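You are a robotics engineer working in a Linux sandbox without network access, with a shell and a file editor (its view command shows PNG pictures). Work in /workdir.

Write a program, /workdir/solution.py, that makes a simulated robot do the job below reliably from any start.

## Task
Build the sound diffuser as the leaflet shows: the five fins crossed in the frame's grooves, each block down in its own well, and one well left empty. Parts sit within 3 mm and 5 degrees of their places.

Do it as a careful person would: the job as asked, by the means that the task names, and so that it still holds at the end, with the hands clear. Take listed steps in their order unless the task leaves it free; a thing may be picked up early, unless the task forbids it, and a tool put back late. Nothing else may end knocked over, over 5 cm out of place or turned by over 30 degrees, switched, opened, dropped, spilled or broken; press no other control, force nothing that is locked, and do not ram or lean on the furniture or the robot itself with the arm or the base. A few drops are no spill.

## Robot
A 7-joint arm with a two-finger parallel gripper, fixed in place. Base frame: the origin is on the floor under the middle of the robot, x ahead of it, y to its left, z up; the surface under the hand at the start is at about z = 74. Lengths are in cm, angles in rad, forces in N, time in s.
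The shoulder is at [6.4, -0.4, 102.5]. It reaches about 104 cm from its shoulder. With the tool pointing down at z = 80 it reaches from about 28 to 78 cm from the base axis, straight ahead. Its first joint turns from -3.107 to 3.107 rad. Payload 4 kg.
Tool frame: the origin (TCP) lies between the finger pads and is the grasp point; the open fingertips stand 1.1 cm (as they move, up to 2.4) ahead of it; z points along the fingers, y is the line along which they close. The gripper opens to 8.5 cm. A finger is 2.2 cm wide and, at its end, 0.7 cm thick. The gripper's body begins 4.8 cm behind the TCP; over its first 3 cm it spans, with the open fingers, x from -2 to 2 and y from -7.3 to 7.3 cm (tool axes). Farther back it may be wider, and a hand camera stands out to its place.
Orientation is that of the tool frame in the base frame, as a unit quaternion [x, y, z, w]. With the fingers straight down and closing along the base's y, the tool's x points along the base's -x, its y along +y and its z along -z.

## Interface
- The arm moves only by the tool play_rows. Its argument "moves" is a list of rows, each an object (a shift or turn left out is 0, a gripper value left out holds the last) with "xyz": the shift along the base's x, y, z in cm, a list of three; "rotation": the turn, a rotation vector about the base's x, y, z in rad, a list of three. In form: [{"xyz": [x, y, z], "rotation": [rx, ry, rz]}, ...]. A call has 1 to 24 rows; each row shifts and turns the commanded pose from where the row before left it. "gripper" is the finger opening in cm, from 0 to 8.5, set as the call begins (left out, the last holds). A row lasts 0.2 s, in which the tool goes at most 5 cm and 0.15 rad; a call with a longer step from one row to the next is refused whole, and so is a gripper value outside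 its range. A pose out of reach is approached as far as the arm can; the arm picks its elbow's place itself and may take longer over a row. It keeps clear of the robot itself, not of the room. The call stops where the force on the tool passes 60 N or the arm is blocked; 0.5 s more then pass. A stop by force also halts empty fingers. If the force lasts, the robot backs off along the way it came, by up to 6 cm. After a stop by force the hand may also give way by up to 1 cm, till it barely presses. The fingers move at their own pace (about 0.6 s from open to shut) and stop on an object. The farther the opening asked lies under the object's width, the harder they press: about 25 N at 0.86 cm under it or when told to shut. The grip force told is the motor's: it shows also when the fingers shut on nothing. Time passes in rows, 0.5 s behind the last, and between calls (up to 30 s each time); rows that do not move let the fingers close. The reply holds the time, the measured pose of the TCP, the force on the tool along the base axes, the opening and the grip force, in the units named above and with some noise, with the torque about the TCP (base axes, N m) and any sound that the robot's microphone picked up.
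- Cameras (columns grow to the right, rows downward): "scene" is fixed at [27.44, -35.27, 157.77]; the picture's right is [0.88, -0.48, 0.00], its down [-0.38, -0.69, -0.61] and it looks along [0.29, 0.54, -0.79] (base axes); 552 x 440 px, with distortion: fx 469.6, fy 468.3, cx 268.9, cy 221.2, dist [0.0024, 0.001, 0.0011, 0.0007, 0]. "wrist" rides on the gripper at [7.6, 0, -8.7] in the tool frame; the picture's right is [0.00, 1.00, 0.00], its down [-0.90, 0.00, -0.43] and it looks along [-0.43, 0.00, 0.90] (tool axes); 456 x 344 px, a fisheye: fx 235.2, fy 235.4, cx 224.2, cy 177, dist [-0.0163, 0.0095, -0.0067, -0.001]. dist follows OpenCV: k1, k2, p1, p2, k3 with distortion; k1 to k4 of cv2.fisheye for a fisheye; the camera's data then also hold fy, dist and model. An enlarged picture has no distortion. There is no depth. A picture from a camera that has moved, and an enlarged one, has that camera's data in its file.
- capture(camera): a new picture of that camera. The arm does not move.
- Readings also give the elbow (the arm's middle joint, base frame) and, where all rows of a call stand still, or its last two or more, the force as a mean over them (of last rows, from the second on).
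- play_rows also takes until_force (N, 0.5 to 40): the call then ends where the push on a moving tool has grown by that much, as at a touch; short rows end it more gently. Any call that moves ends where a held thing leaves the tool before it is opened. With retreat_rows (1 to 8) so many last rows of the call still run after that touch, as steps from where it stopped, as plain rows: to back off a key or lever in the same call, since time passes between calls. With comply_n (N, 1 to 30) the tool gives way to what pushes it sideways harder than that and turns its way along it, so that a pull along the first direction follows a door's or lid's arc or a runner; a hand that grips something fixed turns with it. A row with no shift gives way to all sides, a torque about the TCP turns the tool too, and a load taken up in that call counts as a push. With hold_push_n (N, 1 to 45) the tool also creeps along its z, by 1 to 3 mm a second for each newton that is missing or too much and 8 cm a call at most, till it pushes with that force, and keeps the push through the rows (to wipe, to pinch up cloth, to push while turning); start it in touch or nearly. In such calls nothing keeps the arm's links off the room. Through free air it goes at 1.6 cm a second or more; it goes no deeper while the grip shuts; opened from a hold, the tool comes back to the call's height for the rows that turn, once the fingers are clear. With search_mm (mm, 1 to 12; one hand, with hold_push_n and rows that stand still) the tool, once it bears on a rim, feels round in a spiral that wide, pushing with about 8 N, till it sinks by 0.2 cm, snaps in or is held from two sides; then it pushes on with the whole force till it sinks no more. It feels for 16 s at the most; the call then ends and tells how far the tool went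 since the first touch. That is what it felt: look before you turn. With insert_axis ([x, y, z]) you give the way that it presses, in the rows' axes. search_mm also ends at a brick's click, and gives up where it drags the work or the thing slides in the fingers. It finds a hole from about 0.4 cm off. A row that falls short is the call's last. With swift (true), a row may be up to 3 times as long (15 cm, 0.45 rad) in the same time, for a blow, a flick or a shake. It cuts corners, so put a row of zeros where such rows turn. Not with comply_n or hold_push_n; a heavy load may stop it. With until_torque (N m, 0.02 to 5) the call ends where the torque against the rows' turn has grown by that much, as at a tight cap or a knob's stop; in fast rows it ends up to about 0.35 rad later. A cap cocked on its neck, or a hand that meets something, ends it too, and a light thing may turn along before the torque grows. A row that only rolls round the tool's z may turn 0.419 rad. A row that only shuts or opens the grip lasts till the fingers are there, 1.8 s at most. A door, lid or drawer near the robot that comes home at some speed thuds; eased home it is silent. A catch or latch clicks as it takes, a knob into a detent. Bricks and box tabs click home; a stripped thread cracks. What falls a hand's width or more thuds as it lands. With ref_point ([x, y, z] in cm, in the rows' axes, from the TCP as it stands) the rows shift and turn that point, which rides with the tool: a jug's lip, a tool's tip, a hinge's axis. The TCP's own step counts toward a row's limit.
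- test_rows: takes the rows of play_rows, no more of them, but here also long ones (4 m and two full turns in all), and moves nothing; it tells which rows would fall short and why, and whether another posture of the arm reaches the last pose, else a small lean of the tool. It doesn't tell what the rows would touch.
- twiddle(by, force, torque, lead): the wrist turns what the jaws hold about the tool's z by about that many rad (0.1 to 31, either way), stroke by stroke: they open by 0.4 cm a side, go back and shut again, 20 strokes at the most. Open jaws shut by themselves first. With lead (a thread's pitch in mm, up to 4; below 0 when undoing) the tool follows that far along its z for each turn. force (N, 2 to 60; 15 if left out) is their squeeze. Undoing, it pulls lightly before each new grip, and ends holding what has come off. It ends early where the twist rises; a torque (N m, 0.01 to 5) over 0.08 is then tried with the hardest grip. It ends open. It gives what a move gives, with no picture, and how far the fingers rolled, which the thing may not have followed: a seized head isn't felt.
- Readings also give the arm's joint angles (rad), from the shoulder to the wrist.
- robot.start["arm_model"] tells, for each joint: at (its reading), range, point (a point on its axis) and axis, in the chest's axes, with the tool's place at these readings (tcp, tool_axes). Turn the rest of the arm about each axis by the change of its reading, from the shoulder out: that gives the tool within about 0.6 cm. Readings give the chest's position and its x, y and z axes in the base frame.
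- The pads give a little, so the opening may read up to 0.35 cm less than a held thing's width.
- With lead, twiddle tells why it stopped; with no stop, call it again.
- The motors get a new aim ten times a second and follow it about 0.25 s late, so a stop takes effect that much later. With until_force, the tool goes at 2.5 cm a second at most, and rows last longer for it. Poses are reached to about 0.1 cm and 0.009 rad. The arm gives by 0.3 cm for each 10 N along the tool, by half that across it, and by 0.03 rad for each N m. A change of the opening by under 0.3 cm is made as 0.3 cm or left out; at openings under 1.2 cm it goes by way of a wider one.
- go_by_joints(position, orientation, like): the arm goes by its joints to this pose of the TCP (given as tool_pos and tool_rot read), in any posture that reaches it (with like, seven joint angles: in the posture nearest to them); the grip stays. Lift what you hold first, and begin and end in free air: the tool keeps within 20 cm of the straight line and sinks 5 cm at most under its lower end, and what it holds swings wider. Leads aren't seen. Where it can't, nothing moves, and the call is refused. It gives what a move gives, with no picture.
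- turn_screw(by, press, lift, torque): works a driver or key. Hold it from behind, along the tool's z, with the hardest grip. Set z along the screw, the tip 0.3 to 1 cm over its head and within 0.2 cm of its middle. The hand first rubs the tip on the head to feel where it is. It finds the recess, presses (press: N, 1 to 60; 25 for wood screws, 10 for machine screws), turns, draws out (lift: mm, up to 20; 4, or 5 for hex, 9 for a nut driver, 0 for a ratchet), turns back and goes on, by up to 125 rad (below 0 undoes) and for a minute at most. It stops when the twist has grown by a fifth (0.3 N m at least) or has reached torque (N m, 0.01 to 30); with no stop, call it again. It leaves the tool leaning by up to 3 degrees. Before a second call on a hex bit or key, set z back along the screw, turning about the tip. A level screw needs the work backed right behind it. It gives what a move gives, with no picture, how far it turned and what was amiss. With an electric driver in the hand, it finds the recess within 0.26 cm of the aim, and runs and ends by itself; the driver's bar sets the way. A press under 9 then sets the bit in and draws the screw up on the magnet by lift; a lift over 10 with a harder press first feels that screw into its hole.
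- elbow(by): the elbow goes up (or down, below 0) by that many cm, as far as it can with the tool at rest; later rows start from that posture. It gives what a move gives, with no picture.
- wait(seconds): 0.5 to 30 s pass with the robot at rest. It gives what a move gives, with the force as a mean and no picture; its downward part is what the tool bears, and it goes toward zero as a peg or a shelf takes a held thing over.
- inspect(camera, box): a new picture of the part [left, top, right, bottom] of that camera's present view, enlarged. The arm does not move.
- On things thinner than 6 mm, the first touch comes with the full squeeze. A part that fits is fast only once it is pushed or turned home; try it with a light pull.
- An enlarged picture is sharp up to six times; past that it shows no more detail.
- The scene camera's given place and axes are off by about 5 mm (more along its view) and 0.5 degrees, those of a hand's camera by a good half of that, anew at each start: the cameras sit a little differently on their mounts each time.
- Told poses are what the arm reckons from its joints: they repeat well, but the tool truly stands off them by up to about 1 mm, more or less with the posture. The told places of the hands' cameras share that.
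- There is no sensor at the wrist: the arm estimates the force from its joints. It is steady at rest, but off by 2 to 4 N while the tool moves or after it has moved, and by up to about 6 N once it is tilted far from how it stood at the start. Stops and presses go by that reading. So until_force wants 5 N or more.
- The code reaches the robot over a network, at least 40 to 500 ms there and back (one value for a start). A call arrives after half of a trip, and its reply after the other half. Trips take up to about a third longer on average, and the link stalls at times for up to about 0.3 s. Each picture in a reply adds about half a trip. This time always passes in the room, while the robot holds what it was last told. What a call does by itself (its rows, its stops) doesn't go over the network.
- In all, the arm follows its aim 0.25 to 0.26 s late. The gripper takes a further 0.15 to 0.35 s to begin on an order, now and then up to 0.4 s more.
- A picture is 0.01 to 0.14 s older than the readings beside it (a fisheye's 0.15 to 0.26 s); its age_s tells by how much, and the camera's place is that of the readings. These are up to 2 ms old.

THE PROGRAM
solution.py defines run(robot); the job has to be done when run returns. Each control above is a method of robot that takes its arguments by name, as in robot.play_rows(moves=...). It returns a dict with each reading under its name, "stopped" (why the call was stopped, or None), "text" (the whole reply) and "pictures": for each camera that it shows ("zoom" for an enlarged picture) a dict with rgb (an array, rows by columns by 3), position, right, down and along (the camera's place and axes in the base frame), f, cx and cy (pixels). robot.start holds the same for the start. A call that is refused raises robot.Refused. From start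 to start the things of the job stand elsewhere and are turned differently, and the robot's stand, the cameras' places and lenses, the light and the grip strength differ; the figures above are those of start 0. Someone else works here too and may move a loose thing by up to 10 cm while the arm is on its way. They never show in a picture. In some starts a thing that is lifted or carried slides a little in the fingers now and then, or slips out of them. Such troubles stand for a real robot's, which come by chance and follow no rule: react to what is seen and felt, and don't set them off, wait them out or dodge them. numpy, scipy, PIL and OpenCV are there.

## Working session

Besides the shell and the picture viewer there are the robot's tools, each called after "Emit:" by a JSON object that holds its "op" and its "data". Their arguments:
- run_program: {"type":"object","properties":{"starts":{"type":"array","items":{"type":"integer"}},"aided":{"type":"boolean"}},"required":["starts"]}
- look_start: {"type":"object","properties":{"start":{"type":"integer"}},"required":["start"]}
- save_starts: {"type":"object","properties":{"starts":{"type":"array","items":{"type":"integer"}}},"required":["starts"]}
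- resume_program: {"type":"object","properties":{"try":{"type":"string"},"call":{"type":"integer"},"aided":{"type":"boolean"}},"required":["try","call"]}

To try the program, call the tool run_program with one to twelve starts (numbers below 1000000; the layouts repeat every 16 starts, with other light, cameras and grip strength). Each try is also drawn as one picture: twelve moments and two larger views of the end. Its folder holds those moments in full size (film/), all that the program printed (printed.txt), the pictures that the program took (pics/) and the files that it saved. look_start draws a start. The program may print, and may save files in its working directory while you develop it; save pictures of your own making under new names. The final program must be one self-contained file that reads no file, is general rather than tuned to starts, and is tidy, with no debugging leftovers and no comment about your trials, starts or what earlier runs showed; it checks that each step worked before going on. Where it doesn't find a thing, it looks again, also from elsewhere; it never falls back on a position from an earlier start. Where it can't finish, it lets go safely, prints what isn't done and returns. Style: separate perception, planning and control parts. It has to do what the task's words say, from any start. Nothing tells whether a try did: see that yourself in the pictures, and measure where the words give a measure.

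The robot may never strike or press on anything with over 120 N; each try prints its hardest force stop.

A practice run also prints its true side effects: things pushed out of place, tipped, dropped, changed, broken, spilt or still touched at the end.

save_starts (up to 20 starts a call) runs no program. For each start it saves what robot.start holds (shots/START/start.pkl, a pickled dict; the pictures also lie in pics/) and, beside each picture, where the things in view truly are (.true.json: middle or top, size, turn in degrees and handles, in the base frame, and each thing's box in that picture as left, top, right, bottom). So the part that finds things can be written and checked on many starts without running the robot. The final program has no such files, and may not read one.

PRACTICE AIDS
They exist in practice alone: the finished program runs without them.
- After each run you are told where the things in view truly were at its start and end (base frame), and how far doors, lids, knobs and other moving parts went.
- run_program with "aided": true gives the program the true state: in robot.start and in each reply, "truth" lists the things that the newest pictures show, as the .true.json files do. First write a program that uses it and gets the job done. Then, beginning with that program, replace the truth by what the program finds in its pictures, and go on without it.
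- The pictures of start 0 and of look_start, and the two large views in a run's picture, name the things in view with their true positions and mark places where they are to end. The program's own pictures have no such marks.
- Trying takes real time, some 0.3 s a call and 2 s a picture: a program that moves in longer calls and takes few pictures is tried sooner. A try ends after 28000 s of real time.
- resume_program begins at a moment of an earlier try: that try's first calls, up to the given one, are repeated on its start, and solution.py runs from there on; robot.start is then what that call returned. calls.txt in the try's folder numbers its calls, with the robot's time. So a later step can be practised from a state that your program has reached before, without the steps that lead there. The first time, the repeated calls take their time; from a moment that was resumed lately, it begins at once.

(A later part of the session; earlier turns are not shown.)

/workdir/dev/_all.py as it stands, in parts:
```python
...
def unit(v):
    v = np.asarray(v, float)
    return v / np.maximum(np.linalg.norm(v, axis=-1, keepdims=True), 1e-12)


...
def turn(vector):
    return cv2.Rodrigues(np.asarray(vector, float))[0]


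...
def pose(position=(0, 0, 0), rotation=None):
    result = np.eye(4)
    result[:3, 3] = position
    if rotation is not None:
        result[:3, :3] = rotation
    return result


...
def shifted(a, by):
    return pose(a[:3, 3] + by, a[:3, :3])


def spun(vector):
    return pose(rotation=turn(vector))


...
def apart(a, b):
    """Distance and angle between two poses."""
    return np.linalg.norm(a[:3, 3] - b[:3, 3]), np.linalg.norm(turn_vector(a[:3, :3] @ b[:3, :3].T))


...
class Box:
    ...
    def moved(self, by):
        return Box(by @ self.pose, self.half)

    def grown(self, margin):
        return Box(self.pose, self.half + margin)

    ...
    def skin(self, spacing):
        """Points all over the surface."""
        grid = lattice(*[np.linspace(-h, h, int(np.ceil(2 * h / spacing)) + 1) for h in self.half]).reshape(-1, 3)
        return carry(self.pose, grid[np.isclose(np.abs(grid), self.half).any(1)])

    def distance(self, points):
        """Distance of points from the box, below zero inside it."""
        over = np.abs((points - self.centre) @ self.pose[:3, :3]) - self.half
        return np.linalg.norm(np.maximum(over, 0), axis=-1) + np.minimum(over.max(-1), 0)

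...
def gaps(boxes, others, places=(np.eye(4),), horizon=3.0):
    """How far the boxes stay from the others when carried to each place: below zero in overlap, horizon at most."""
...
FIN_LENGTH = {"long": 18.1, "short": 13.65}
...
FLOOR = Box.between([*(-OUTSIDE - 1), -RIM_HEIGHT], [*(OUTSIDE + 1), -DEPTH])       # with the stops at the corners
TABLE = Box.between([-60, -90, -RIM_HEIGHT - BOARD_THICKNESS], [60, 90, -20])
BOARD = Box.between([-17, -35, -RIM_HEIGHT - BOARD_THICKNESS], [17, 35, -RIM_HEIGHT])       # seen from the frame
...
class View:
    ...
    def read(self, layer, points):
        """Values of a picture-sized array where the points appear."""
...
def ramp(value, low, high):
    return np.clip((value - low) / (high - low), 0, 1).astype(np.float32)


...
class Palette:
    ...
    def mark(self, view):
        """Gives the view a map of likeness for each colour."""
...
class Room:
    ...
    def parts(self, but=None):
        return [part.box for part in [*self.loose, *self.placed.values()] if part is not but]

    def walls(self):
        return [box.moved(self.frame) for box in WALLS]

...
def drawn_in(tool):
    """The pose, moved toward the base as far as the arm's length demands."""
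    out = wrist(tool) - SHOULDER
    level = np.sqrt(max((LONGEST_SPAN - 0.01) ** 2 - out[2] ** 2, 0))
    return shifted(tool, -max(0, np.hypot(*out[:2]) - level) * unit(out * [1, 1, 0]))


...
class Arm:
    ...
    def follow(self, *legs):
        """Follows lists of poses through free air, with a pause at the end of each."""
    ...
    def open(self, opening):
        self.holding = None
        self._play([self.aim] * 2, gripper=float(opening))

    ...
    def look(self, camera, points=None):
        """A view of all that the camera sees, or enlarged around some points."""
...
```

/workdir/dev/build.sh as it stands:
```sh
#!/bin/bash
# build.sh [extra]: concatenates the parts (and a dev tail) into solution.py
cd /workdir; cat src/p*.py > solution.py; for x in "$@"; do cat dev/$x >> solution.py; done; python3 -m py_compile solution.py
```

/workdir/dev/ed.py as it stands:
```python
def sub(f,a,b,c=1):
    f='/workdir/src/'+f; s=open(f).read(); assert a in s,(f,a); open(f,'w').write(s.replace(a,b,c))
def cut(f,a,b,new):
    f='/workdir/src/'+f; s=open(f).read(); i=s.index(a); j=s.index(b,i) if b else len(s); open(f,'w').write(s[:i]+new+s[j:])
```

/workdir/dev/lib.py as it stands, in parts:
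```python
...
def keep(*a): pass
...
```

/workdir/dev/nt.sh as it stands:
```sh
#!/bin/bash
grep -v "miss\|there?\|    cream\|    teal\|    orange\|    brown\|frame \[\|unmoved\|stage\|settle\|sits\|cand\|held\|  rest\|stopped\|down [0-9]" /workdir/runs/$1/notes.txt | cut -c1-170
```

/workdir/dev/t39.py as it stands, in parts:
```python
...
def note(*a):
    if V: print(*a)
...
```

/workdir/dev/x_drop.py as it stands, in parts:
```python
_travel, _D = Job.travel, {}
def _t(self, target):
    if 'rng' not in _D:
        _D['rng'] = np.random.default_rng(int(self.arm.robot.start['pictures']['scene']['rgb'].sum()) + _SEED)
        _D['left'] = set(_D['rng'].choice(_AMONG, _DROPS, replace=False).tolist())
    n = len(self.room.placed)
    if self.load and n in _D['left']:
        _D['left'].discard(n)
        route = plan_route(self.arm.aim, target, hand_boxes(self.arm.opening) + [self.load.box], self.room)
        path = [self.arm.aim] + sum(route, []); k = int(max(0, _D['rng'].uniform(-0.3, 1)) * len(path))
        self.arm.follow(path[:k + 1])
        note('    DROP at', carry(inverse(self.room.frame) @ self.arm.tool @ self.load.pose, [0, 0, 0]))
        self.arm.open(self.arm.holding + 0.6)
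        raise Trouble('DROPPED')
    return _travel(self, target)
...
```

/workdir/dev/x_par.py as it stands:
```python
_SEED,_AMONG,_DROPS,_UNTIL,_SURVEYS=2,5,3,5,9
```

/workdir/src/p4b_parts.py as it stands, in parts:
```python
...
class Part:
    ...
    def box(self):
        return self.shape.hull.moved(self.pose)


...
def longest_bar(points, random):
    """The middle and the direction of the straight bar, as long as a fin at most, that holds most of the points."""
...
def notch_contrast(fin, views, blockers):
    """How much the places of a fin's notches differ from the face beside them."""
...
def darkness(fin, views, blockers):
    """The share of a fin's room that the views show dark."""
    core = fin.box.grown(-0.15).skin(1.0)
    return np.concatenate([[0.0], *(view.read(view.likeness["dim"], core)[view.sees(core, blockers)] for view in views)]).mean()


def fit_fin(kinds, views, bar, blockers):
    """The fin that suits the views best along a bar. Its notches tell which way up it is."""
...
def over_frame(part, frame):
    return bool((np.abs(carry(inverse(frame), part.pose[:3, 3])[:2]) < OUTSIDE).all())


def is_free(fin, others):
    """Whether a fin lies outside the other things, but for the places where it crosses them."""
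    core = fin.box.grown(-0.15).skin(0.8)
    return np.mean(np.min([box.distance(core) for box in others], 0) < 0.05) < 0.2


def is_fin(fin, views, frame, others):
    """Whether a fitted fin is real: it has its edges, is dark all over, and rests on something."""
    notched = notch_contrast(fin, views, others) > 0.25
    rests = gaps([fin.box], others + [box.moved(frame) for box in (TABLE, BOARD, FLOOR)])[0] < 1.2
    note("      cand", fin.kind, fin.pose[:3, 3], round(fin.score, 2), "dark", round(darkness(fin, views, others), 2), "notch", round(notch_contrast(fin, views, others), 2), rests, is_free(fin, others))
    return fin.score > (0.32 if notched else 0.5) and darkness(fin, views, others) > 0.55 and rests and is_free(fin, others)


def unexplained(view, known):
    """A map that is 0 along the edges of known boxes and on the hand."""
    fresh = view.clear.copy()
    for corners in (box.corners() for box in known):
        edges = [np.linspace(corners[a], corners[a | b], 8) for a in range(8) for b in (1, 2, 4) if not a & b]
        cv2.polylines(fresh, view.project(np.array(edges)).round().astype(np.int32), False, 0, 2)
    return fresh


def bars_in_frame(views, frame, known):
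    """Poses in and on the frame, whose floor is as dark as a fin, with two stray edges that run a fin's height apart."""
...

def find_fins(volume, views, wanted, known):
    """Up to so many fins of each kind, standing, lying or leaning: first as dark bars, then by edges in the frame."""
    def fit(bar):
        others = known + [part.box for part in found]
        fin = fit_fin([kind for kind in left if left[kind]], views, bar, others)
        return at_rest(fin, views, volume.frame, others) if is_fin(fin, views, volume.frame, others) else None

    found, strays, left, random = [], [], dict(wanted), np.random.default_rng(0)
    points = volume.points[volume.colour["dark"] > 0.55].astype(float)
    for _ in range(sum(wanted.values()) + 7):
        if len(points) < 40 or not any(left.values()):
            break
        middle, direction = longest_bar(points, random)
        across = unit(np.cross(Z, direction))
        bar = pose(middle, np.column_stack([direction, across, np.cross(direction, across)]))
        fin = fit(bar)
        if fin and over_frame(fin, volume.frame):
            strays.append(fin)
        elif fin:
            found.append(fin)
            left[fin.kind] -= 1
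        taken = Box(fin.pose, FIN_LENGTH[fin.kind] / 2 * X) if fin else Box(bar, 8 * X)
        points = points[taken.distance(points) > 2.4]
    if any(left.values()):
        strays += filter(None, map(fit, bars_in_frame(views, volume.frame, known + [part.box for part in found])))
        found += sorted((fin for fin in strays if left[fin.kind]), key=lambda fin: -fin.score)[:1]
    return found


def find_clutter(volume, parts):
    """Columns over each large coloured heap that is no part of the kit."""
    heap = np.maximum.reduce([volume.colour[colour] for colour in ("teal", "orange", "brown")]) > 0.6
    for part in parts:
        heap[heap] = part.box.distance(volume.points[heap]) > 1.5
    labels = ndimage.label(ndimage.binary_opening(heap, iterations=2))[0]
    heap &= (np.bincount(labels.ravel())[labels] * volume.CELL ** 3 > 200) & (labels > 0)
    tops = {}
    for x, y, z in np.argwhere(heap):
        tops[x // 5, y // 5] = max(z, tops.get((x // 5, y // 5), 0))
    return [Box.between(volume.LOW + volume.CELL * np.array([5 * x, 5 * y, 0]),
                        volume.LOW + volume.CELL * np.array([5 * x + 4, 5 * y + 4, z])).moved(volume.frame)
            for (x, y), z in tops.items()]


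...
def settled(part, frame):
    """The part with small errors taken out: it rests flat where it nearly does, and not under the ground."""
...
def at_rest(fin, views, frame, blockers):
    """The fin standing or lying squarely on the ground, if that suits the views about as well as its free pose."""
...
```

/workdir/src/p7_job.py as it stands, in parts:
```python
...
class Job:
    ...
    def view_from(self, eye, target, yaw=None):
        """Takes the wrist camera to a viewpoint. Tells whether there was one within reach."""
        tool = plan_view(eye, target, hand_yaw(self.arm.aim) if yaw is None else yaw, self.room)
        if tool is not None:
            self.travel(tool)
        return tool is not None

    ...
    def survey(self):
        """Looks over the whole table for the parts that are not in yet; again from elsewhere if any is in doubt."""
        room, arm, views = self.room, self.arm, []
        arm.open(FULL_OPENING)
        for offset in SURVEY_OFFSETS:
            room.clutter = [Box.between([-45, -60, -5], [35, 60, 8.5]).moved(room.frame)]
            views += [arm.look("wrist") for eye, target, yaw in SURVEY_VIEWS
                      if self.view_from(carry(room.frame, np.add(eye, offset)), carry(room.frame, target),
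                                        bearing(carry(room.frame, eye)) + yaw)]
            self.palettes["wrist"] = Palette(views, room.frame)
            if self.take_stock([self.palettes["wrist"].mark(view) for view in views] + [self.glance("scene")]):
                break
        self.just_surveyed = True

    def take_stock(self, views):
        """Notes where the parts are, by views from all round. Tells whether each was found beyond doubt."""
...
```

View /workdir/pics/a.png

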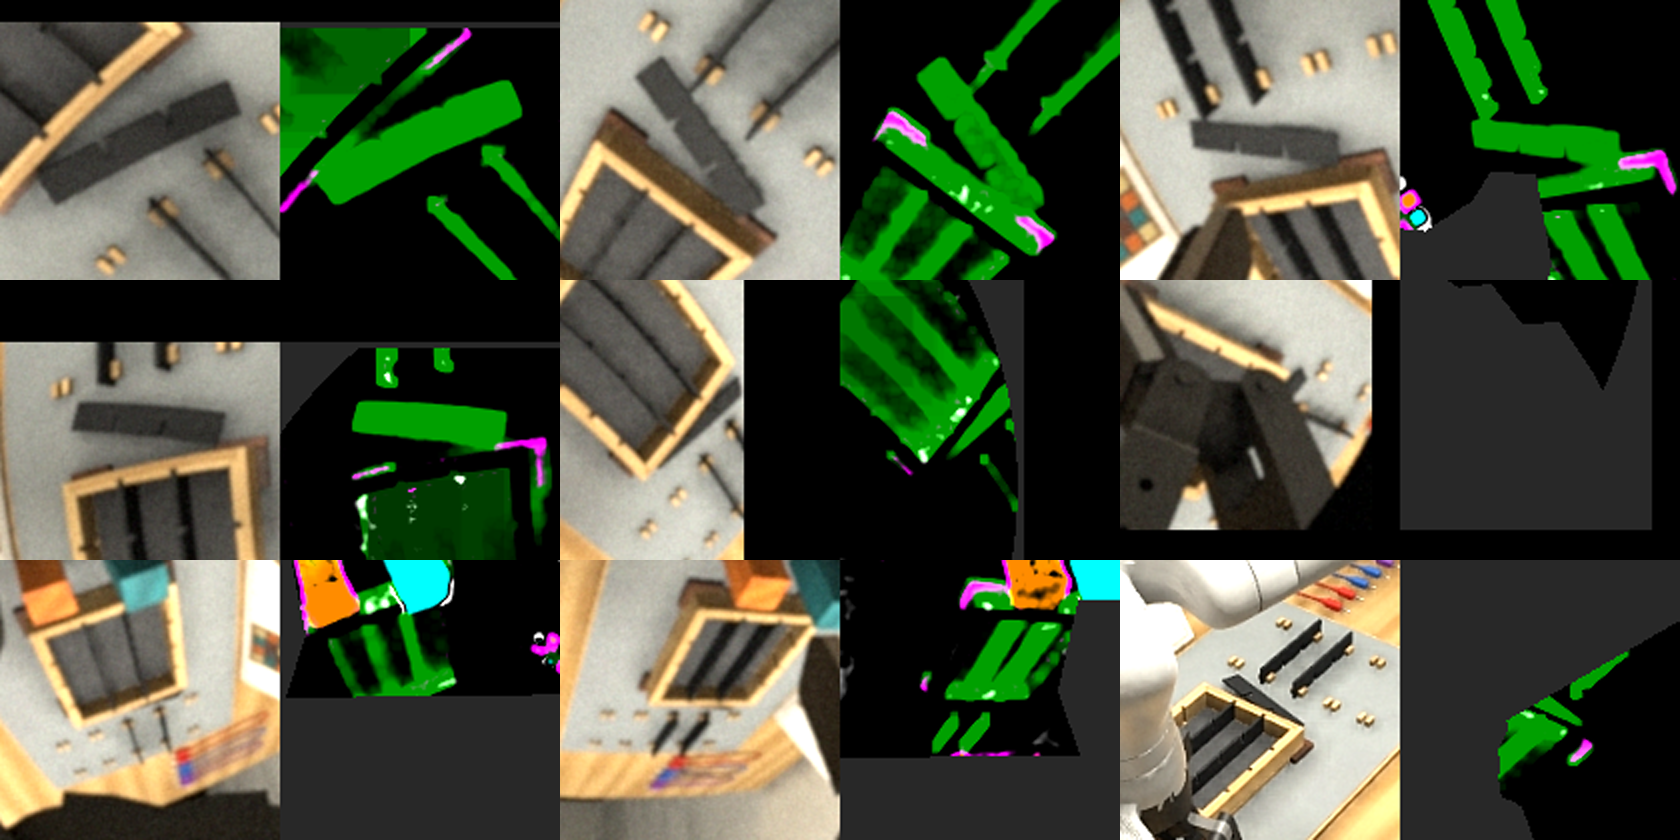

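```bash
cd /workdir; python3 - <<'E'
exec(open('/workdir/dev/ed.py').read())
f='p4b_parts.py'
cut(f,'def is_fin(','def unexplained(','''def fin_credit(fin, views, frame, others):
    """How surely a fin is there, by its edges, its notches and its darkness: about 1 or more if sure."""
    rests = gaps([fin.box], others + [box.moved(frame) for box in (TABLE, BOARD, FLOOR)])[0] < 1.2
    notches, dark = min(notch_contrast(fin, views, others), 0.5), ramp(darkness(fin, views, others), 0.35, 0.7)
    note("      cand", fin.kind, fin.pose[:3, 3], round(fin.score, 2), "dark", round(darkness(fin, views, others), 2), "notch", round(notches, 2), rests, is_free(fin, others))
    return (fin.score + 0.25 * notches) / 0.5 * dark if rests and is_free(fin, others) else 0.0


''')
cut(f,'def find_fins(','def find_clutter(','''def find_fins(volume, views, wanted, known):
    """Up to so many fins of each kind, standing, lying or leaning: first as dark bars, then by edges in the frame."""
    def fit(bar):
        others = known + [part.box for part in found]
        fin = fit_fin([kind for kind in left if left[kind]], views, bar, others)
        return fin, fin_credit(fin, views, volume.frame, others)

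    found, doubtful, left, random = [], [], dict(wanted), np.random.default_rng(0)
    points = volume.points[volume.colour["dark"] > 0.55].astype(float)
    for _ in range(sum(wanted.values()) + 7):
        if len(points) < 40 or not any(left.values()):
            break
        middle, direction = longest_bar(points, random)
        across = unit(np.cross(Z, direction))
        bar = pose(middle, np.column_stack([direction, across, np.cross(direction, across)]))
        fin, sureness = fit(bar)
        if sureness > 1 and not over_frame(fin, volume.frame):
            found.append(fin)
            left[fin.kind] -= 1
        else:
            doubtful.append((fin, sureness))
        taken = Box(fin.pose if sureness > 0.75 else bar, FIN_LENGTH[fin.kind] / 2 * X)
        points = points[taken.distance(points) > 2.4]
    if any(left.values()):
        doubtful += map(fit, bars_in_frame(views, volume.frame, known + [part.box for part in found]))
    for fin, sureness in sorted(doubtful, key=lambda entry: -entry[1]):
        if sureness > 0.75 and left[fin.kind] and all(gaps([fin.box], [other.box])[0] > -0.2 for other in found):
            found.append(fin)
            left[fin.kind] -= 1
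    return [at_rest(fin, views, volume.frame, known + [other.box for other in found if other is not fin]) for fin in found]


''')
f='p7_job.py'
sub(f,'''                break
        self.just_surveyed = True
''','''                break
        room.loose = [self.examine(part) if part.kind in FIN_LENGTH and part.pose[2, 2] < 0.995 else part
                      for part in room.loose]
        self.just_surveyed = True

    def examine(self, fin):
        """A fin that does not stand upright, measured anew in enlarged views from three sides."""
        room, middle = self.room, fin.pose[:3, 3]
        eyes = [middle + turn(angle * Z) @ (10 * unit(fin.pose[:3, 0] * [1, 1, 0])) + 23 * Z for angle in (1.2, 3.1, -1.2)]
        views = [self.palettes["wrist"].mark(self.arm.look("wrist", fin.box.grown(2.5).skin(2.0)))
                 for eye in eyes if self.view_from(eye, middle)]
        others = room.walls() + room.parts(fin)
        near = fit_fin([fin.kind], views, fin.pose, others) if len(views) > 1 else fin
        keep("examine", views, (fin, near))
        note("    examined", fin.pose[:3, 3], round(fin.score, 2), near.pose[:3, 3], round(near.score, 2), np.array(apart(fin.pose, near.pose)), len(views))
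        return settled(near, room.frame) if near.score > 0.4 and is_free(near, others) else fin
''')
E
(python3 dev/t39.py 018_start11:2 018_start11:4 018_start11:0 017_start14:1 017_start14:4  > /tmp/r1.txt 2>&1 &) ; python3 dev/t39.py '018_start6' 2>&1 | cut -c1-150; sleep 100; cat /tmp/r1.txt; for s in 6 14 3; do dev/nt.sh 018_start$s | grep -v "^    .* 0 0\.[0-9]*$"; done
```

```text
018_start6:0 11 5/5   48s
018_start6:1 11 5/5   48s
018_start6:2 11 4/4  l e[0.22 0.23 0.21] t78/77 s0.44 136s
018_start6:3 11 4/4   52s
018_start6:4 11 1/1   92s
018_start11:2 11 3/3  s e[ 0.07 -0.1  -0.1 ] t101/98 s0.44 105s
018_start11:4 11 1/1  s e[ 0.02 -0.07 -0.12] t99/98 s0.46 83s
018_start11:0 11 5/5   58s
017_start14:1 11 2/2   119s
scene [ 1.36 -1.44 -0.37] 0.82 306
leaflet [25.86 -2.58  9.34] 0.68 [True, True]
survey 11 16 clutter 44 spots 92
long fin (0,) long [54.84 -9.96 76.26] pitch 0 at [0.   0.   1.64] cost 0.4  
    DROP at [ -5.87 -24.15  -0.12]
!! long fin (0,): DROPPED [call 54]
survey 11 16 clutter 44 spots 92
long fin (0,) long [ 54.87 -10.04  76.26] pitch 0 at [0.   0.   1.64] cost 0.4  
long fin (1,) long [49.83 -9.98 76.26] pitch -10 at [0.42 0.   2.  ] cost 0.7  
    DROP at [ 1.51 -1.6   3.86]
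!! long fin (1,): DROPPED [call 124]
survey 11 15 clutter 46 spots 92
    long [61.02 13.33 77.71] 78 0.44
long fin (1,) long [61.02 13.33 77.71] pitch 0 at [ 6.03 -1.79  0.39] cost 2.5 PARK [28.69 28.98 76.58]
    set down [-0.08 -0.02 -0.87]
survey 11 15 clutter 44 spots 92
long fin (1,) long [28.4  28.59 75.36] pitch -10 at [0.42 0.   2.  ] cost 0.9  
short fin (0,) short [64.85 -9.95 76.26] pitch 0 at [0.   0.   1.64] cost 0.4  
short fin (1,) short [59.88 -9.93 76.26] pitch 0 at [0.   0.   1.64] cost 0.4  
short fin (2,) short [69.91 -9.94 76.26] pitch 0 at [0.   0.   1.64] cost 0.4  
    DROP at [0.76 2.25 3.91]
!! short fin (2,): DROPPED [call 311]
survey 11 12 clutter 44 spots 92
short fin (2,) short [61.55 16.4  79.66] pitch 0 at [0.   0.   2.04] cost 0.4  
calls 376 time 1629 cpu 666
scene [ 0.19 -0.5  -0.89] 0.78 303
leaflet [25.48  0.15  9.26] 0.68 [True, True]
survey 11 16 clutter 44 spots 92
long fin (0,) long [ 54.74 -10.05  76.24] pitch 0 at [0.   0.   1.64] cost 0.4  
    DROP at [ -5.87 -24.13  -0.05]
!! long fin (0,): DROPPED [call 54]
survey 11 16 clutter 45 spots 92
long fin (0,) long [ 54.73 -10.09  76.24] pitch 0 at [0.   0.   1.64] cost 0.4  
long fin (1,) long [ 49.73 -10.03  76.24] pitch -10 at [0.42 0.   2.  ] cost 0.7  
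    DROP at [ -4.51 -12.44   3.89]
!! long fin (1,): DROPPED [call 127]
survey 11 15 clutter 44 spots 92
long fin (1,) long [56.66  1.68 76.24] pitch 0 at [0.   0.   2.64] cost 2.1  
short fin (0,) short [ 59.79 -10.07  76.24] pitch 0 at [0.   0.   1.64] cost 0.4  
    DROP at [ -0.72 -24.08  -0.04]
!! short fin (0,): DROPPED [call 200]
survey 11 14 clutter 44 spots 92
short fin (0,) short [ 64.69 -10.13  76.24] pitch 0 at [0.   0.   1.64] cost 0.4  
short fin (1,) short [ 69.83 -10.12  76.24] pitch 0 at [0.   0.   1.64] cost 0.4  
short fin (2,) short [ 59.74 -10.11  76.24] pitch 0 at [0.   0.   1.64] cost 0.4  
calls 349 time 1313 cpu 463
scene [ 0.08 -0.61 -1.85] 0.82 158
leaflet [25.43  0.29  9.36] 0.67 [True, True]
survey 11 16 clutter 47 spots 92
long fin (0,) long [ 49.74 -25.05  76.16] pitch 0 at [0.   0.   1.64] cost 0.4  
long fin (1,) long [ 54.76 -25.07  76.16] pitch 0 at [0.   0.   1.64] cost 0.4  
    DROP at [ -5.92 -24.18   1.96]
!! long fin (1,): DROPPED [call 91]
survey 11 15 clutter 46 spots 92
long fin (1,) long [ 54.83 -25.09  76.16] pitch 0 at [0.   0.   1.64] cost 0.4  
short fin (0,) short [ 59.8  -25.09  76.16] pitch 0 at [0.   0.   1.64] cost 0.4  
short fin (1,) short [ 64.73 -25.12  76.16] pitch 0 at [0.   0.   1.64] cost 0.4  
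    DROP at [  4.25 -24.23   3.91]
!! short fin (1,): DROPPED [call 207]
survey 11 13 clutter 45 spots 92
short fin (1,) short [ 64.8  -25.15  76.16] pitch 0 at [0.   0.   1.64] cost 0.4  
short fin (2,) short [ 69.87 -25.12  76.16] pitch 0 at [0.   0.   1.64] cost 0.4  
    DROP at [  9.35 -24.14   1.96]
!! short fin (2,): DROPPED [call 285]
survey 11 12 clutter 46 spots 92
    short [ 69.65 -25.06  76.34] 12 0.63
short fin (2,) short [ 69.65 -25.06  76.34] pitch 0 at [0.   0.   2.04] cost 0.4  
calls 353 time 1322 cpu 411
```

```bash
cd /workdir; python3 - <<'E'
s=open('dev/x_drop.py').read()
s=s.replace("uniform(-0.3, 1)","uniform(0.3, 1)").replace("""        note('    DROP at'""","""        try: self.arm.follow([drawn_in(shifted(self.arm.aim, 2.0 * Z)) @ spun(_D['rng'].uniform(-0.2, 0.2, 3))])
        except Trouble: pass
        note('    DROP at'""")
open('dev/x_drop2.py','w').write(s)
E
sed -i 's/^_SEED.*/_SEED,_AMONG,_DROPS,_UNTIL,_SURVEYS=3,5,2,5,8/' dev/x_par.py; dev/build.sh dbg.py x_par.py x_drop2.py
```

```text
(no output)
```

Emit:
{"op": "run_program", "data": {"starts": [2,9,7,15,16,27,8,29], "aided": true}}

```text
start 2: the program ran to its end; ended at 1080 s after 413 calls; force stops 0; side effects: none; picture: runs/019_start2/film.png
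truly, at the start (base frame, cm): long fin middle [54.7, -40.0, 76.2], turned -90.0 degrees; long fin middle [59.7, -40.0, 76.2], turned -90.0 degrees; short fin middle [64.7, -40.0, 76.2], turned -90.0 degrees; short fin middle [69.7, -40.0, 76.2], turned -90.0 degrees; short fin middle [74.7, -40.0, 76.2], turned -90.0 degrees; cream block middle [42.8, 18.5, 76.3], turned 130.0 degrees; cream block middle [52.3, 13.3, 77.2], turned 49.0 degrees; cream block middle [39.3, -3.3, 76.3], turned -131.0 degrees; orange block middle [61.3, 15.0, 78.2], turned -90.0 degrees; orange block middle [56.8, 6.9, 78.2], turned 83.0 degrees; orange block middle [61.3, 0.0, 78.2], turned -90.0 degrees; teal block middle [68.3, 18.6, 79.2], turned -89.0 degrees; teal block middle [68.9, 10.3, 79.2], turned 170.0 degrees; teal block middle [68.8, -2.0, 79.2], turned -139.0 degrees; brown block middle [76.9, 18.8, 80.2], turned 67.0 degrees; brown block middle [76.5, 7.5, 80.2], turned -90.0 degrees
truly, at the end (base frame, cm): long fin middle [63.4, -16.0, 77.0], turned 90.0 degrees; long fin middle [67.8, -16.0, 77.0], turned 90.0 degrees; short fin middle [65.6, -11.6, 77.0], turned 180.0 degrees; short fin middle [65.6, -20.4, 77.0], turned 0.0 degrees; short fin middle [65.6, -16.0, 77.0], turned 0.0 degrees; cream block middle [42.8, 18.5, 76.3], turned 130.0 degrees; cream block middle [52.3, 13.3, 77.2], turned 49.0 degrees; cream block middle [39.3, -3.3, 76.3], turned -131.0 degrees; orange block middle [61.3, 15.0, 78.2], turned -90.0 degrees; orange block middle [56.8, 6.9, 78.2], turned 83.0 degrees; orange block middle [61.3, 0.0, 78.2], turned -90.0 degrees; teal block middle [68.3, 18.6, 79.2], turned -89.0 degrees; teal block middle [68.9, 10.3, 79.2], turned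 170.0 degrees; teal block middle [68.8, -2.0, 79.2], turned -139.0 degrees; brown block middle [76.9, 18.8, 80.2], turned 67.0 degrees; brown block middle [76.5, 7.5, 80.2], turned -90.0 degrees
long fin (1,): DROPPED
short fin (0,): DROPPED

start 9: the program ran to its end; ended at 1201 s after 461 calls; force stops 0; side effects: none; picture: runs/019_start9/film.png
truly, at the start (base frame, cm): long fin middle [49.7, -50.0, 76.2], turned -90.0 degrees; long fin middle [54.7, -50.0, 76.2], turned -90.0 degrees; short fin middle [59.7, -50.0, 76.2], turned -90.0 degrees; short fin middle [64.7, -50.0, 76.2], turned -90.0 degrees; short fin middle [69.7, -50.0, 76.2], turned -90.0 degrees; cream block middle [44.6, 7.3, 77.2], turned 36.0 degrees; cream block middle [49.3, -6.3, 77.2], turned 127.0 degrees; cream block middle [40.6, -8.4, 76.3], turned -180.0 degrees; orange block middle [56.3, 5.0, 78.2], turned -90.0 degrees; orange block middle [56.3, -2.5, 78.2], turned -90.0 degrees; orange block middle [56.3, -10.0, 78.2], turned -90.0 degrees; teal block middle [62.5, 4.2, 79.2], turned -162.0 degrees; teal block middle [63.9, -2.5, 79.2], turned -90.0 degrees; teal block middle [65.3, -11.6, 79.2], turned -118.0 degrees; brown block middle [80.0, 13.1, 76.4], turned 147.0 degrees; brown block middle [69.5, 0.0, 80.2], turned -179.0 degrees
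truly, at the end (base frame, cm): long fin middle [58.5, -26.0, 77.0], turned -90.0 degrees; long fin middle [62.9, -26.0, 77.0], turned 90.0 degrees; short fin middle [60.6, -30.5, 77.0], turned 0.0 degrees; short fin middle [60.6, -26.0, 77.0], turned -180.0 degrees; short fin middle [60.7, -21.7, 77.0], turned -180.0 degrees; cream block middle [44.6, 7.3, 77.2], turned 36.0 degrees; cream block middle [49.3, -6.3, 77.2], turned 127.0 degrees; cream block middle [40.6, -8.4, 76.3], turned -180.0 degrees; orange block middle [56.3, 5.0, 78.2], turned -90.0 degrees; orange block middle [56.3, -2.5, 78.2], turned -90.0 degrees; orange block middle [56.3, -10.0, 78.2], turned -90.0 degrees; teal block middle [62.5, 4.2, 79.2], turned -162.0 degrees; teal block middle [63.9, -2.5, 79.2], turned -90.0 degrees; teal block middle [65.3, -11.6, 79.2], turned -118.0 degrees; brown block middle [80.0, 13.1, 76.4], turned 147.0 degrees; brown block middle [69.5, 0.0, 80.2], turned -179.0 degrees
long fin (1,): DROPPED
long fin (1,): the part slipped out of the fingers
short fin (2,): DROPPED

start 7: the program ran to its end; ended at 1472 s after 514 calls; force stops 0; side effects: none; picture: runs/019_start7/film.png
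truly, at the start (base frame, cm): long fin middle [54.7, -30.0, 76.2], turned -90.0 degrees; long fin middle [59.7, -30.0, 76.2], turned -90.0 degrees; short fin middle [64.7, -30.0, 76.2], turned -90.0 degrees; short fin middle [69.7, -30.0, 76.2], turned -90.0 degrees; short fin middle [74.7, -30.0, 76.2], turned -90.0 degrees; cream block middle [39.3, 26.3, 76.3], turned 124.0 degrees; cream block middle [47.1, 17.1, 76.9], turned 48.0 degrees; cream block middle [54.3, 7.0, 77.2], turned -78.0 degrees; orange block middle [50.9, 33.0, 77.3], turned -95.0 degrees; orange block middle [60.1, 20.1, 78.2], turned 87.0 degrees; orange block middle [61.4, 7.9, 78.2], turned -143.0 degrees; teal block middle [68.9, 25.0, 79.2], turned -90.0 degrees; teal block middle [68.9, 17.5, 79.2], turned -90.0 degrees; teal block middle [68.9, 10.0, 79.2], turned -90.0 degrees; brown block middle [74.7, 27.7, 80.2], turned -6.0 degrees; brown block middle [78.7, 20.5, 80.2], turned 163.0 degrees
truly, at the end (base frame, cm): long fin middle [63.6, -6.0, 77.0], turned 90.0 degrees; long fin middle [68.0, -6.0, 77.0], turned -90.0 degrees; short fin middle [33.9, -39.1, 75.3], turned -48.0 degrees; short fin middle [65.8, -10.4, 77.0], turned 0.0 degrees; short fin middle [65.8, -6.0, 77.0], turned -180.0 degrees; cream block middle [39.3, 26.3, 76.3], turned 124.0 degrees; cream block middle [47.1, 17.1, 76.9], turned 48.0 degrees; cream block middle [54.3, 7.0, 77.2], turned -78.0 degrees; orange block middle [50.9, 33.0, 77.3], turned -95.0 degrees; orange block middle [60.1, 20.1, 78.2], turned 87.0 degrees; orange block middle [61.4, 7.9, 78.2], turned -143.0 degrees; teal block middle [68.9, 25.0, 79.2], turned -90.0 degrees; teal block middle [68.9, 17.5, 79.2], turned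 -90.0 degrees; teal block middle [68.9, 10.0, 79.2], turned -90.0 degrees; brown block middle [74.7, 27.7, 80.2], turned -6.0 degrees; brown block middle [78.7, 20.5, 80.2], turned 163.0 degrees
long fin (0,): DROPPED
long fin (1,): the fingers did not close on the part
short fin (0,): DROPPED

start 15: the program ran to its end; ended at 754 s after 345 calls; force stops 0; side effects: none; picture: runs/019_start15/film.png
truly, at the start (base frame, cm): long fin middle [49.7, -40.0, 76.2], turned -90.0 degrees; long fin middle [54.7, -40.0, 76.2], turned -90.0 degrees; short fin middle [59.7, -40.0, 76.2], turned -90.0 degrees; short fin middle [64.7, -40.0, 76.2], turned -90.0 degrees; short fin middle [69.7, -40.0, 76.2], turned -90.0 degrees; cream block middle [37.2, 16.6, 76.3], turned 33.0 degrees; cream block middle [48.7, 7.5, 77.2], turned -90.0 degrees; cream block middle [41.2, 1.8, 76.7], turned 46.0 degrees; orange block middle [48.3, 27.1, 77.3], turned 12.0 degrees; orange block middle [56.0, 11.1, 78.2], turned 66.0 degrees; orange block middle [56.3, 0.0, 78.2], turned -90.0 degrees; teal block middle [63.9, 15.0, 79.2], turned -90.0 degrees; teal block middle [66.3, 7.7, 79.2], turned -3.0 degrees; teal block middle [63.2, -2.0, 79.2], turned 0.0 degrees; brown block middle [71.6, 17.0, 80.2], turned 0.0 degrees; brown block middle [73.7, 7.2, 80.2], turned -134.0 degrees
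truly, at the end (base frame, cm): long fin middle [62.9, -16.0, 77.0], turned 90.0 degrees; long fin middle [58.5, -16.0, 77.0], turned 90.0 degrees; short fin middle [60.7, -20.4, 77.0], turned 0.0 degrees; short fin middle [60.7, -11.7, 77.0], turned -180.0 degrees; short fin middle [60.7, -16.0, 77.0], turned -180.0 degrees; cream block middle [37.2, 16.6, 76.3], turned 33.0 degrees; cream block middle [48.7, 7.5, 77.2], turned -90.0 degrees; cream block middle [41.1, 1.8, 76.7], turned 46.0 degrees; orange block middle [48.3, 27.1, 77.3], turned 12.0 degrees; orange block middle [56.0, 11.1, 78.2], turned 66.0 degrees; orange block middle [56.3, 0.0, 78.2], turned -90.0 degrees; teal block middle [63.9, 15.0, 79.2], turned -90.0 degrees; teal block middle [66.3, 7.7, 79.2], turned -3.0 degrees; teal block middle [63.2, -2.0, 79.2], turned 0.0 degrees; brown block middle [71.6, 17.0, 80.2], turned 0.0 degrees; brown block middle [73.7, 7.2, 80.2], turned -134.0 degrees
short fin (1,): DROPPED
short fin (2,): DROPPED

start 16: the program ran to its end; ended at 1013 s after 428 calls; force stops 0; side effects: none; picture: runs/019_start16/film.png
truly, at the start (base frame, cm): long fin middle [49.7, -10.0, 76.2], turned -90.0 degrees; long fin middle [54.7, -10.0, 76.2], turned -90.0 degrees; short fin middle [59.7, -10.0, 76.2], turned -90.0 degrees; short fin middle [64.7, -10.0, 76.2], turned -90.0 degrees; short fin middle [69.7, -10.0, 76.2], turned -90.0 degrees; cream block middle [41.2, 48.5, 76.7], turned 102.0 degrees; cream block middle [48.2, 40.6, 77.2], turned 83.0 degrees; cream block middle [41.2, 23.0, 76.3], turned 75.0 degrees; orange block middle [56.3, 45.0, 78.2], turned -90.0 degrees; orange block middle [56.3, 37.5, 78.2], turned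 -90.0 degrees; orange block middle [56.3, 30.0, 78.2], turned -90.0 degrees; teal block middle [63.9, 45.0, 79.2], turned -90.0 degrees; teal block middle [62.5, 38.8, 79.2], turned 6.0 degrees; teal block middle [66.3, 30.0, 79.2], turned -94.0 degrees; brown block middle [71.5, 45.0, 80.2], turned -90.0 degrees; brown block middle [71.5, 37.5, 80.2], turned -90.0 degrees
truly, at the end (base frame, cm): long fin middle [62.9, 14.0, 77.0], turned -90.0 degrees; long fin middle [58.5, 14.0, 77.0], turned -90.0 degrees; short fin middle [60.7, 18.4, 77.0], turned -180.0 degrees; short fin middle [60.7, 13.9, 77.0], turned -180.0 degrees; short fin middle [60.7, 9.5, 77.0], turned 0.0 degrees; cream block middle [41.1, 48.5, 76.7], turned 102.0 degrees; cream block middle [48.2, 40.6, 77.2], turned 84.0 degrees; cream block middle [41.2, 23.0, 76.3], turned 75.0 degrees; orange block middle [56.3, 45.0, 78.2], turned -90.0 degrees; orange block middle [56.3, 37.5, 78.2], turned -90.0 degrees; orange block middle [56.3, 30.0, 78.2], turned -90.0 degrees; teal block middle [63.9, 45.0, 79.2], turned -90.0 degrees; teal block middle [62.5, 38.8, 79.2], turned 6.0 degrees; teal block middle [66.3, 30.0, 79.2], turned -94.0 degrees; brown block middle [71.5, 45.0, 80.2], turned -90.0 degrees; brown block middle [71.5, 37.5, 80.2], turned -90.0 degrees
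long fin (1,): DROPPED
long fin (1,): the part slipped out of the fingers
short fin (1,): DROPPED

start 27: the program ran to its end; ended at 881 s after 384 calls; force stops 0; side effects: none; picture: runs/019_start27/film.png
truly, at the start (base frame, cm): long fin middle [49.7, -20.0, 76.2], turned -90.0 degrees; long fin middle [54.7, -20.0, 76.2], turned -90.0 degrees; short fin middle [59.7, -20.0, 76.2], turned -90.0 degrees; short fin middle [64.7, -20.0, 76.2], turned -90.0 degrees; short fin middle [69.7, -20.0, 76.2], turned -90.0 degrees; cream block middle [42.5, 46.1, 76.3], turned 152.0 degrees; cream block middle [30.2, 25.9, 76.3], turned -3.0 degrees; cream block middle [35.3, 13.8, 76.3], turned 74.0 degrees; orange block middle [53.0, 43.0, 75.9], turned -97.0 degrees; orange block middle [52.2, 28.6, 78.2], turned -68.0 degrees; orange block middle [56.3, 20.0, 78.2], turned -90.0 degrees; teal block middle [63.6, 37.9, 79.2], turned 65.0 degrees; teal block middle [63.9, 27.5, 79.2], turned -90.0 degrees; teal block middle [63.9, 20.0, 79.2], turned -90.0 degrees; brown block middle [73.9, 35.1, 80.2], turned -143.0 degrees; brown block middle [73.9, 28.0, 80.2], turned -116.0 degrees
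truly, at the end (base frame, cm): long fin middle [58.4, 4.0, 77.0], turned 90.0 degrees; long fin middle [62.8, 4.0, 77.0], turned -90.0 degrees; short fin middle [60.6, 4.0, 77.0], turned -180.0 degrees; short fin middle [60.6, 8.4, 77.0], turned 180.0 degrees; short fin middle [60.6, -0.5, 77.0], turned -180.0 degrees; cream block middle [42.5, 46.1, 76.3], turned 152.0 degrees; cream block middle [30.2, 25.9, 76.3], turned -3.0 degrees; cream block middle [35.3, 13.8, 76.3], turned 74.0 degrees; orange block middle [53.0, 43.0, 75.9], turned -97.0 degrees; orange block middle [52.2, 28.6, 78.2], turned -68.0 degrees; orange block middle [56.3, 20.0, 78.2], turned -90.0 degrees; teal block middle [63.6, 37.9, 79.2], turned 65.0 degrees; teal block middle [63.9, 27.5, 79.2], turned -90.0 degrees; teal block middle [63.9, 20.0, 79.2], turned -90.0 degrees; brown block middle [73.9, 35.1, 80.2], turned -143.0 degrees; brown block middle [73.9, 28.0, 80.2], turned -116.0 degrees
long fin (0,): DROPPED
long fin (1,): DROPPED

start 8: the program ran to its end; ended at 981 s after 402 calls; force stops 0; side effects: none; picture: runs/019_start8/film.png
truly, at the start (base frame, cm): long fin middle [54.7, -25.0, 76.2], turned -90.0 degrees; long fin middle [59.7, -25.0, 76.2], turned -90.0 degrees; short fin middle [64.7, -25.0, 76.2], turned -90.0 degrees; short fin middle [69.7, -25.0, 76.2], turned -90.0 degrees; short fin middle [74.7, -25.0, 76.2], turned -90.0 degrees; cream block middle [49.9, 29.7, 77.2], turned 119.0 degrees; cream block middle [55.1, 21.4, 77.2], turned -9.0 degrees; cream block middle [46.9, 14.0, 76.8], turned 10.0 degrees; orange block middle [58.0, 32.2, 78.2], turned 91.0 degrees; orange block middle [61.3, 22.5, 78.2], turned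 -90.0 degrees; orange block middle [61.3, 15.0, 78.2], turned -90.0 degrees; teal block middle [68.9, 30.0, 79.2], turned -90.0 degrees; teal block middle [68.9, 22.5, 79.2], turned -90.0 degrees; teal block middle [68.9, 15.0, 79.2], turned -90.0 degrees; brown block middle [89.3, 34.7, 75.9], turned -179.0 degrees; brown block middle [74.1, 27.2, 80.2], turned 90.0 degrees
truly, at the end (base frame, cm): long fin middle [67.9, -1.0, 77.0], turned 90.0 degrees; long fin middle [63.5, -1.0, 77.0], turned 90.0 degrees; short fin middle [65.7, -5.4, 77.0], turned 0.0 degrees; short fin middle [65.7, -1.0, 77.0], turned 180.0 degrees; short fin middle [65.8, 3.4, 77.0], turned 0.0 degrees; cream block middle [49.9, 29.7, 77.2], turned 119.0 degrees; cream block middle [55.1, 21.4, 77.2], turned -9.0 degrees; cream block middle [46.9, 14.0, 76.8], turned 9.0 degrees; orange block middle [58.0, 32.2, 78.2], turned 91.0 degrees; orange block middle [61.3, 22.5, 78.2], turned -90.0 degrees; orange block middle [61.3, 15.0, 78.2], turned -90.0 degrees; teal block middle [68.9, 30.0, 79.2], turned -90.0 degrees; teal block middle [68.9, 22.5, 79.2], turned -90.0 degrees; teal block middle [68.9, 15.0, 79.2], turned -90.0 degrees; brown block middle [89.3, 34.7, 75.9], turned -179.0 degrees; brown block middle [74.1, 27.2, 80.2], turned 90.0 degrees
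long fin (1,): DROPPED
short fin (1,): the part slipped out of the fingers
short fin (1,): the part slipped out of the fingers
short fin (2,): DROPPED

start 29: the program ran to its end; ended at 795 s after 339 calls; force stops 0; side effects: none; picture: runs/019_start29/film.png
truly, at the start (base frame, cm): long fin middle [49.7, -10.0, 76.2], turned -90.0 degrees; long fin middle [54.7, -10.0, 76.2], turned -90.0 degrees; short fin middle [59.7, -10.0, 76.2], turned -90.0 degrees; short fin middle [64.7, -10.0, 76.2], turned -90.0 degrees; short fin middle [69.7, -10.0, 76.2], turned -90.0 degrees; cream block middle [36.0, 43.7, 76.3], turned -140.0 degrees; cream block middle [45.1, 37.6, 77.2], turned 85.0 degrees; cream block middle [48.5, 19.7, 77.2], turned -28.0 degrees; orange block middle [56.3, 45.0, 78.2], turned -90.0 degrees; orange block middle [51.6, 36.7, 78.2], turned -85.0 degrees; orange block middle [58.3, 30.9, 78.2], turned -118.0 degrees; teal block middle [63.9, 45.0, 79.2], turned -90.0 degrees; teal block middle [63.9, 37.5, 79.2], turned -90.0 degrees; teal block middle [65.7, 31.1, 79.2], turned -55.0 degrees; brown block middle [76.9, 44.9, 80.2], turned -135.0 degrees; brown block middle [71.5, 37.5, 80.2], turned -90.0 degrees
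truly, at the end (base frame, cm): long fin middle [62.8, 14.0, 77.0], turned 90.0 degrees; long fin middle [58.4, 14.0, 77.0], turned -90.0 degrees; short fin middle [60.6, 9.6, 77.0], turned 0.0 degrees; short fin middle [60.6, 18.4, 77.0], turned -180.0 degrees; short fin middle [60.6, 14.0, 77.0], turned -180.0 degrees; cream block middle [36.0, 43.7, 76.3], turned -140.0 degrees; cream block middle [45.1, 37.6, 77.2], turned 85.0 degrees; cream block middle [48.5, 19.7, 77.2], turned -28.0 degrees; orange block middle [56.3, 45.0, 78.2], turned -90.0 degrees; orange block middle [51.6, 36.7, 78.2], turned -85.0 degrees; orange block middle [58.3, 30.9, 78.2], turned -118.0 degrees; teal block middle [63.9, 45.0, 79.2], turned -90.0 degrees; teal block middle [63.9, 37.5, 79.2], turned -90.0 degrees; teal block middle [65.7, 31.1, 79.2], turned -55.0 degrees; brown block middle [76.9, 44.9, 80.2], turned -135.0 degrees; brown block middle [71.5, 37.5, 80.2], turned -90.0 degrees
short fin (1,): DROPPED
short fin (2,): DROPPED
```

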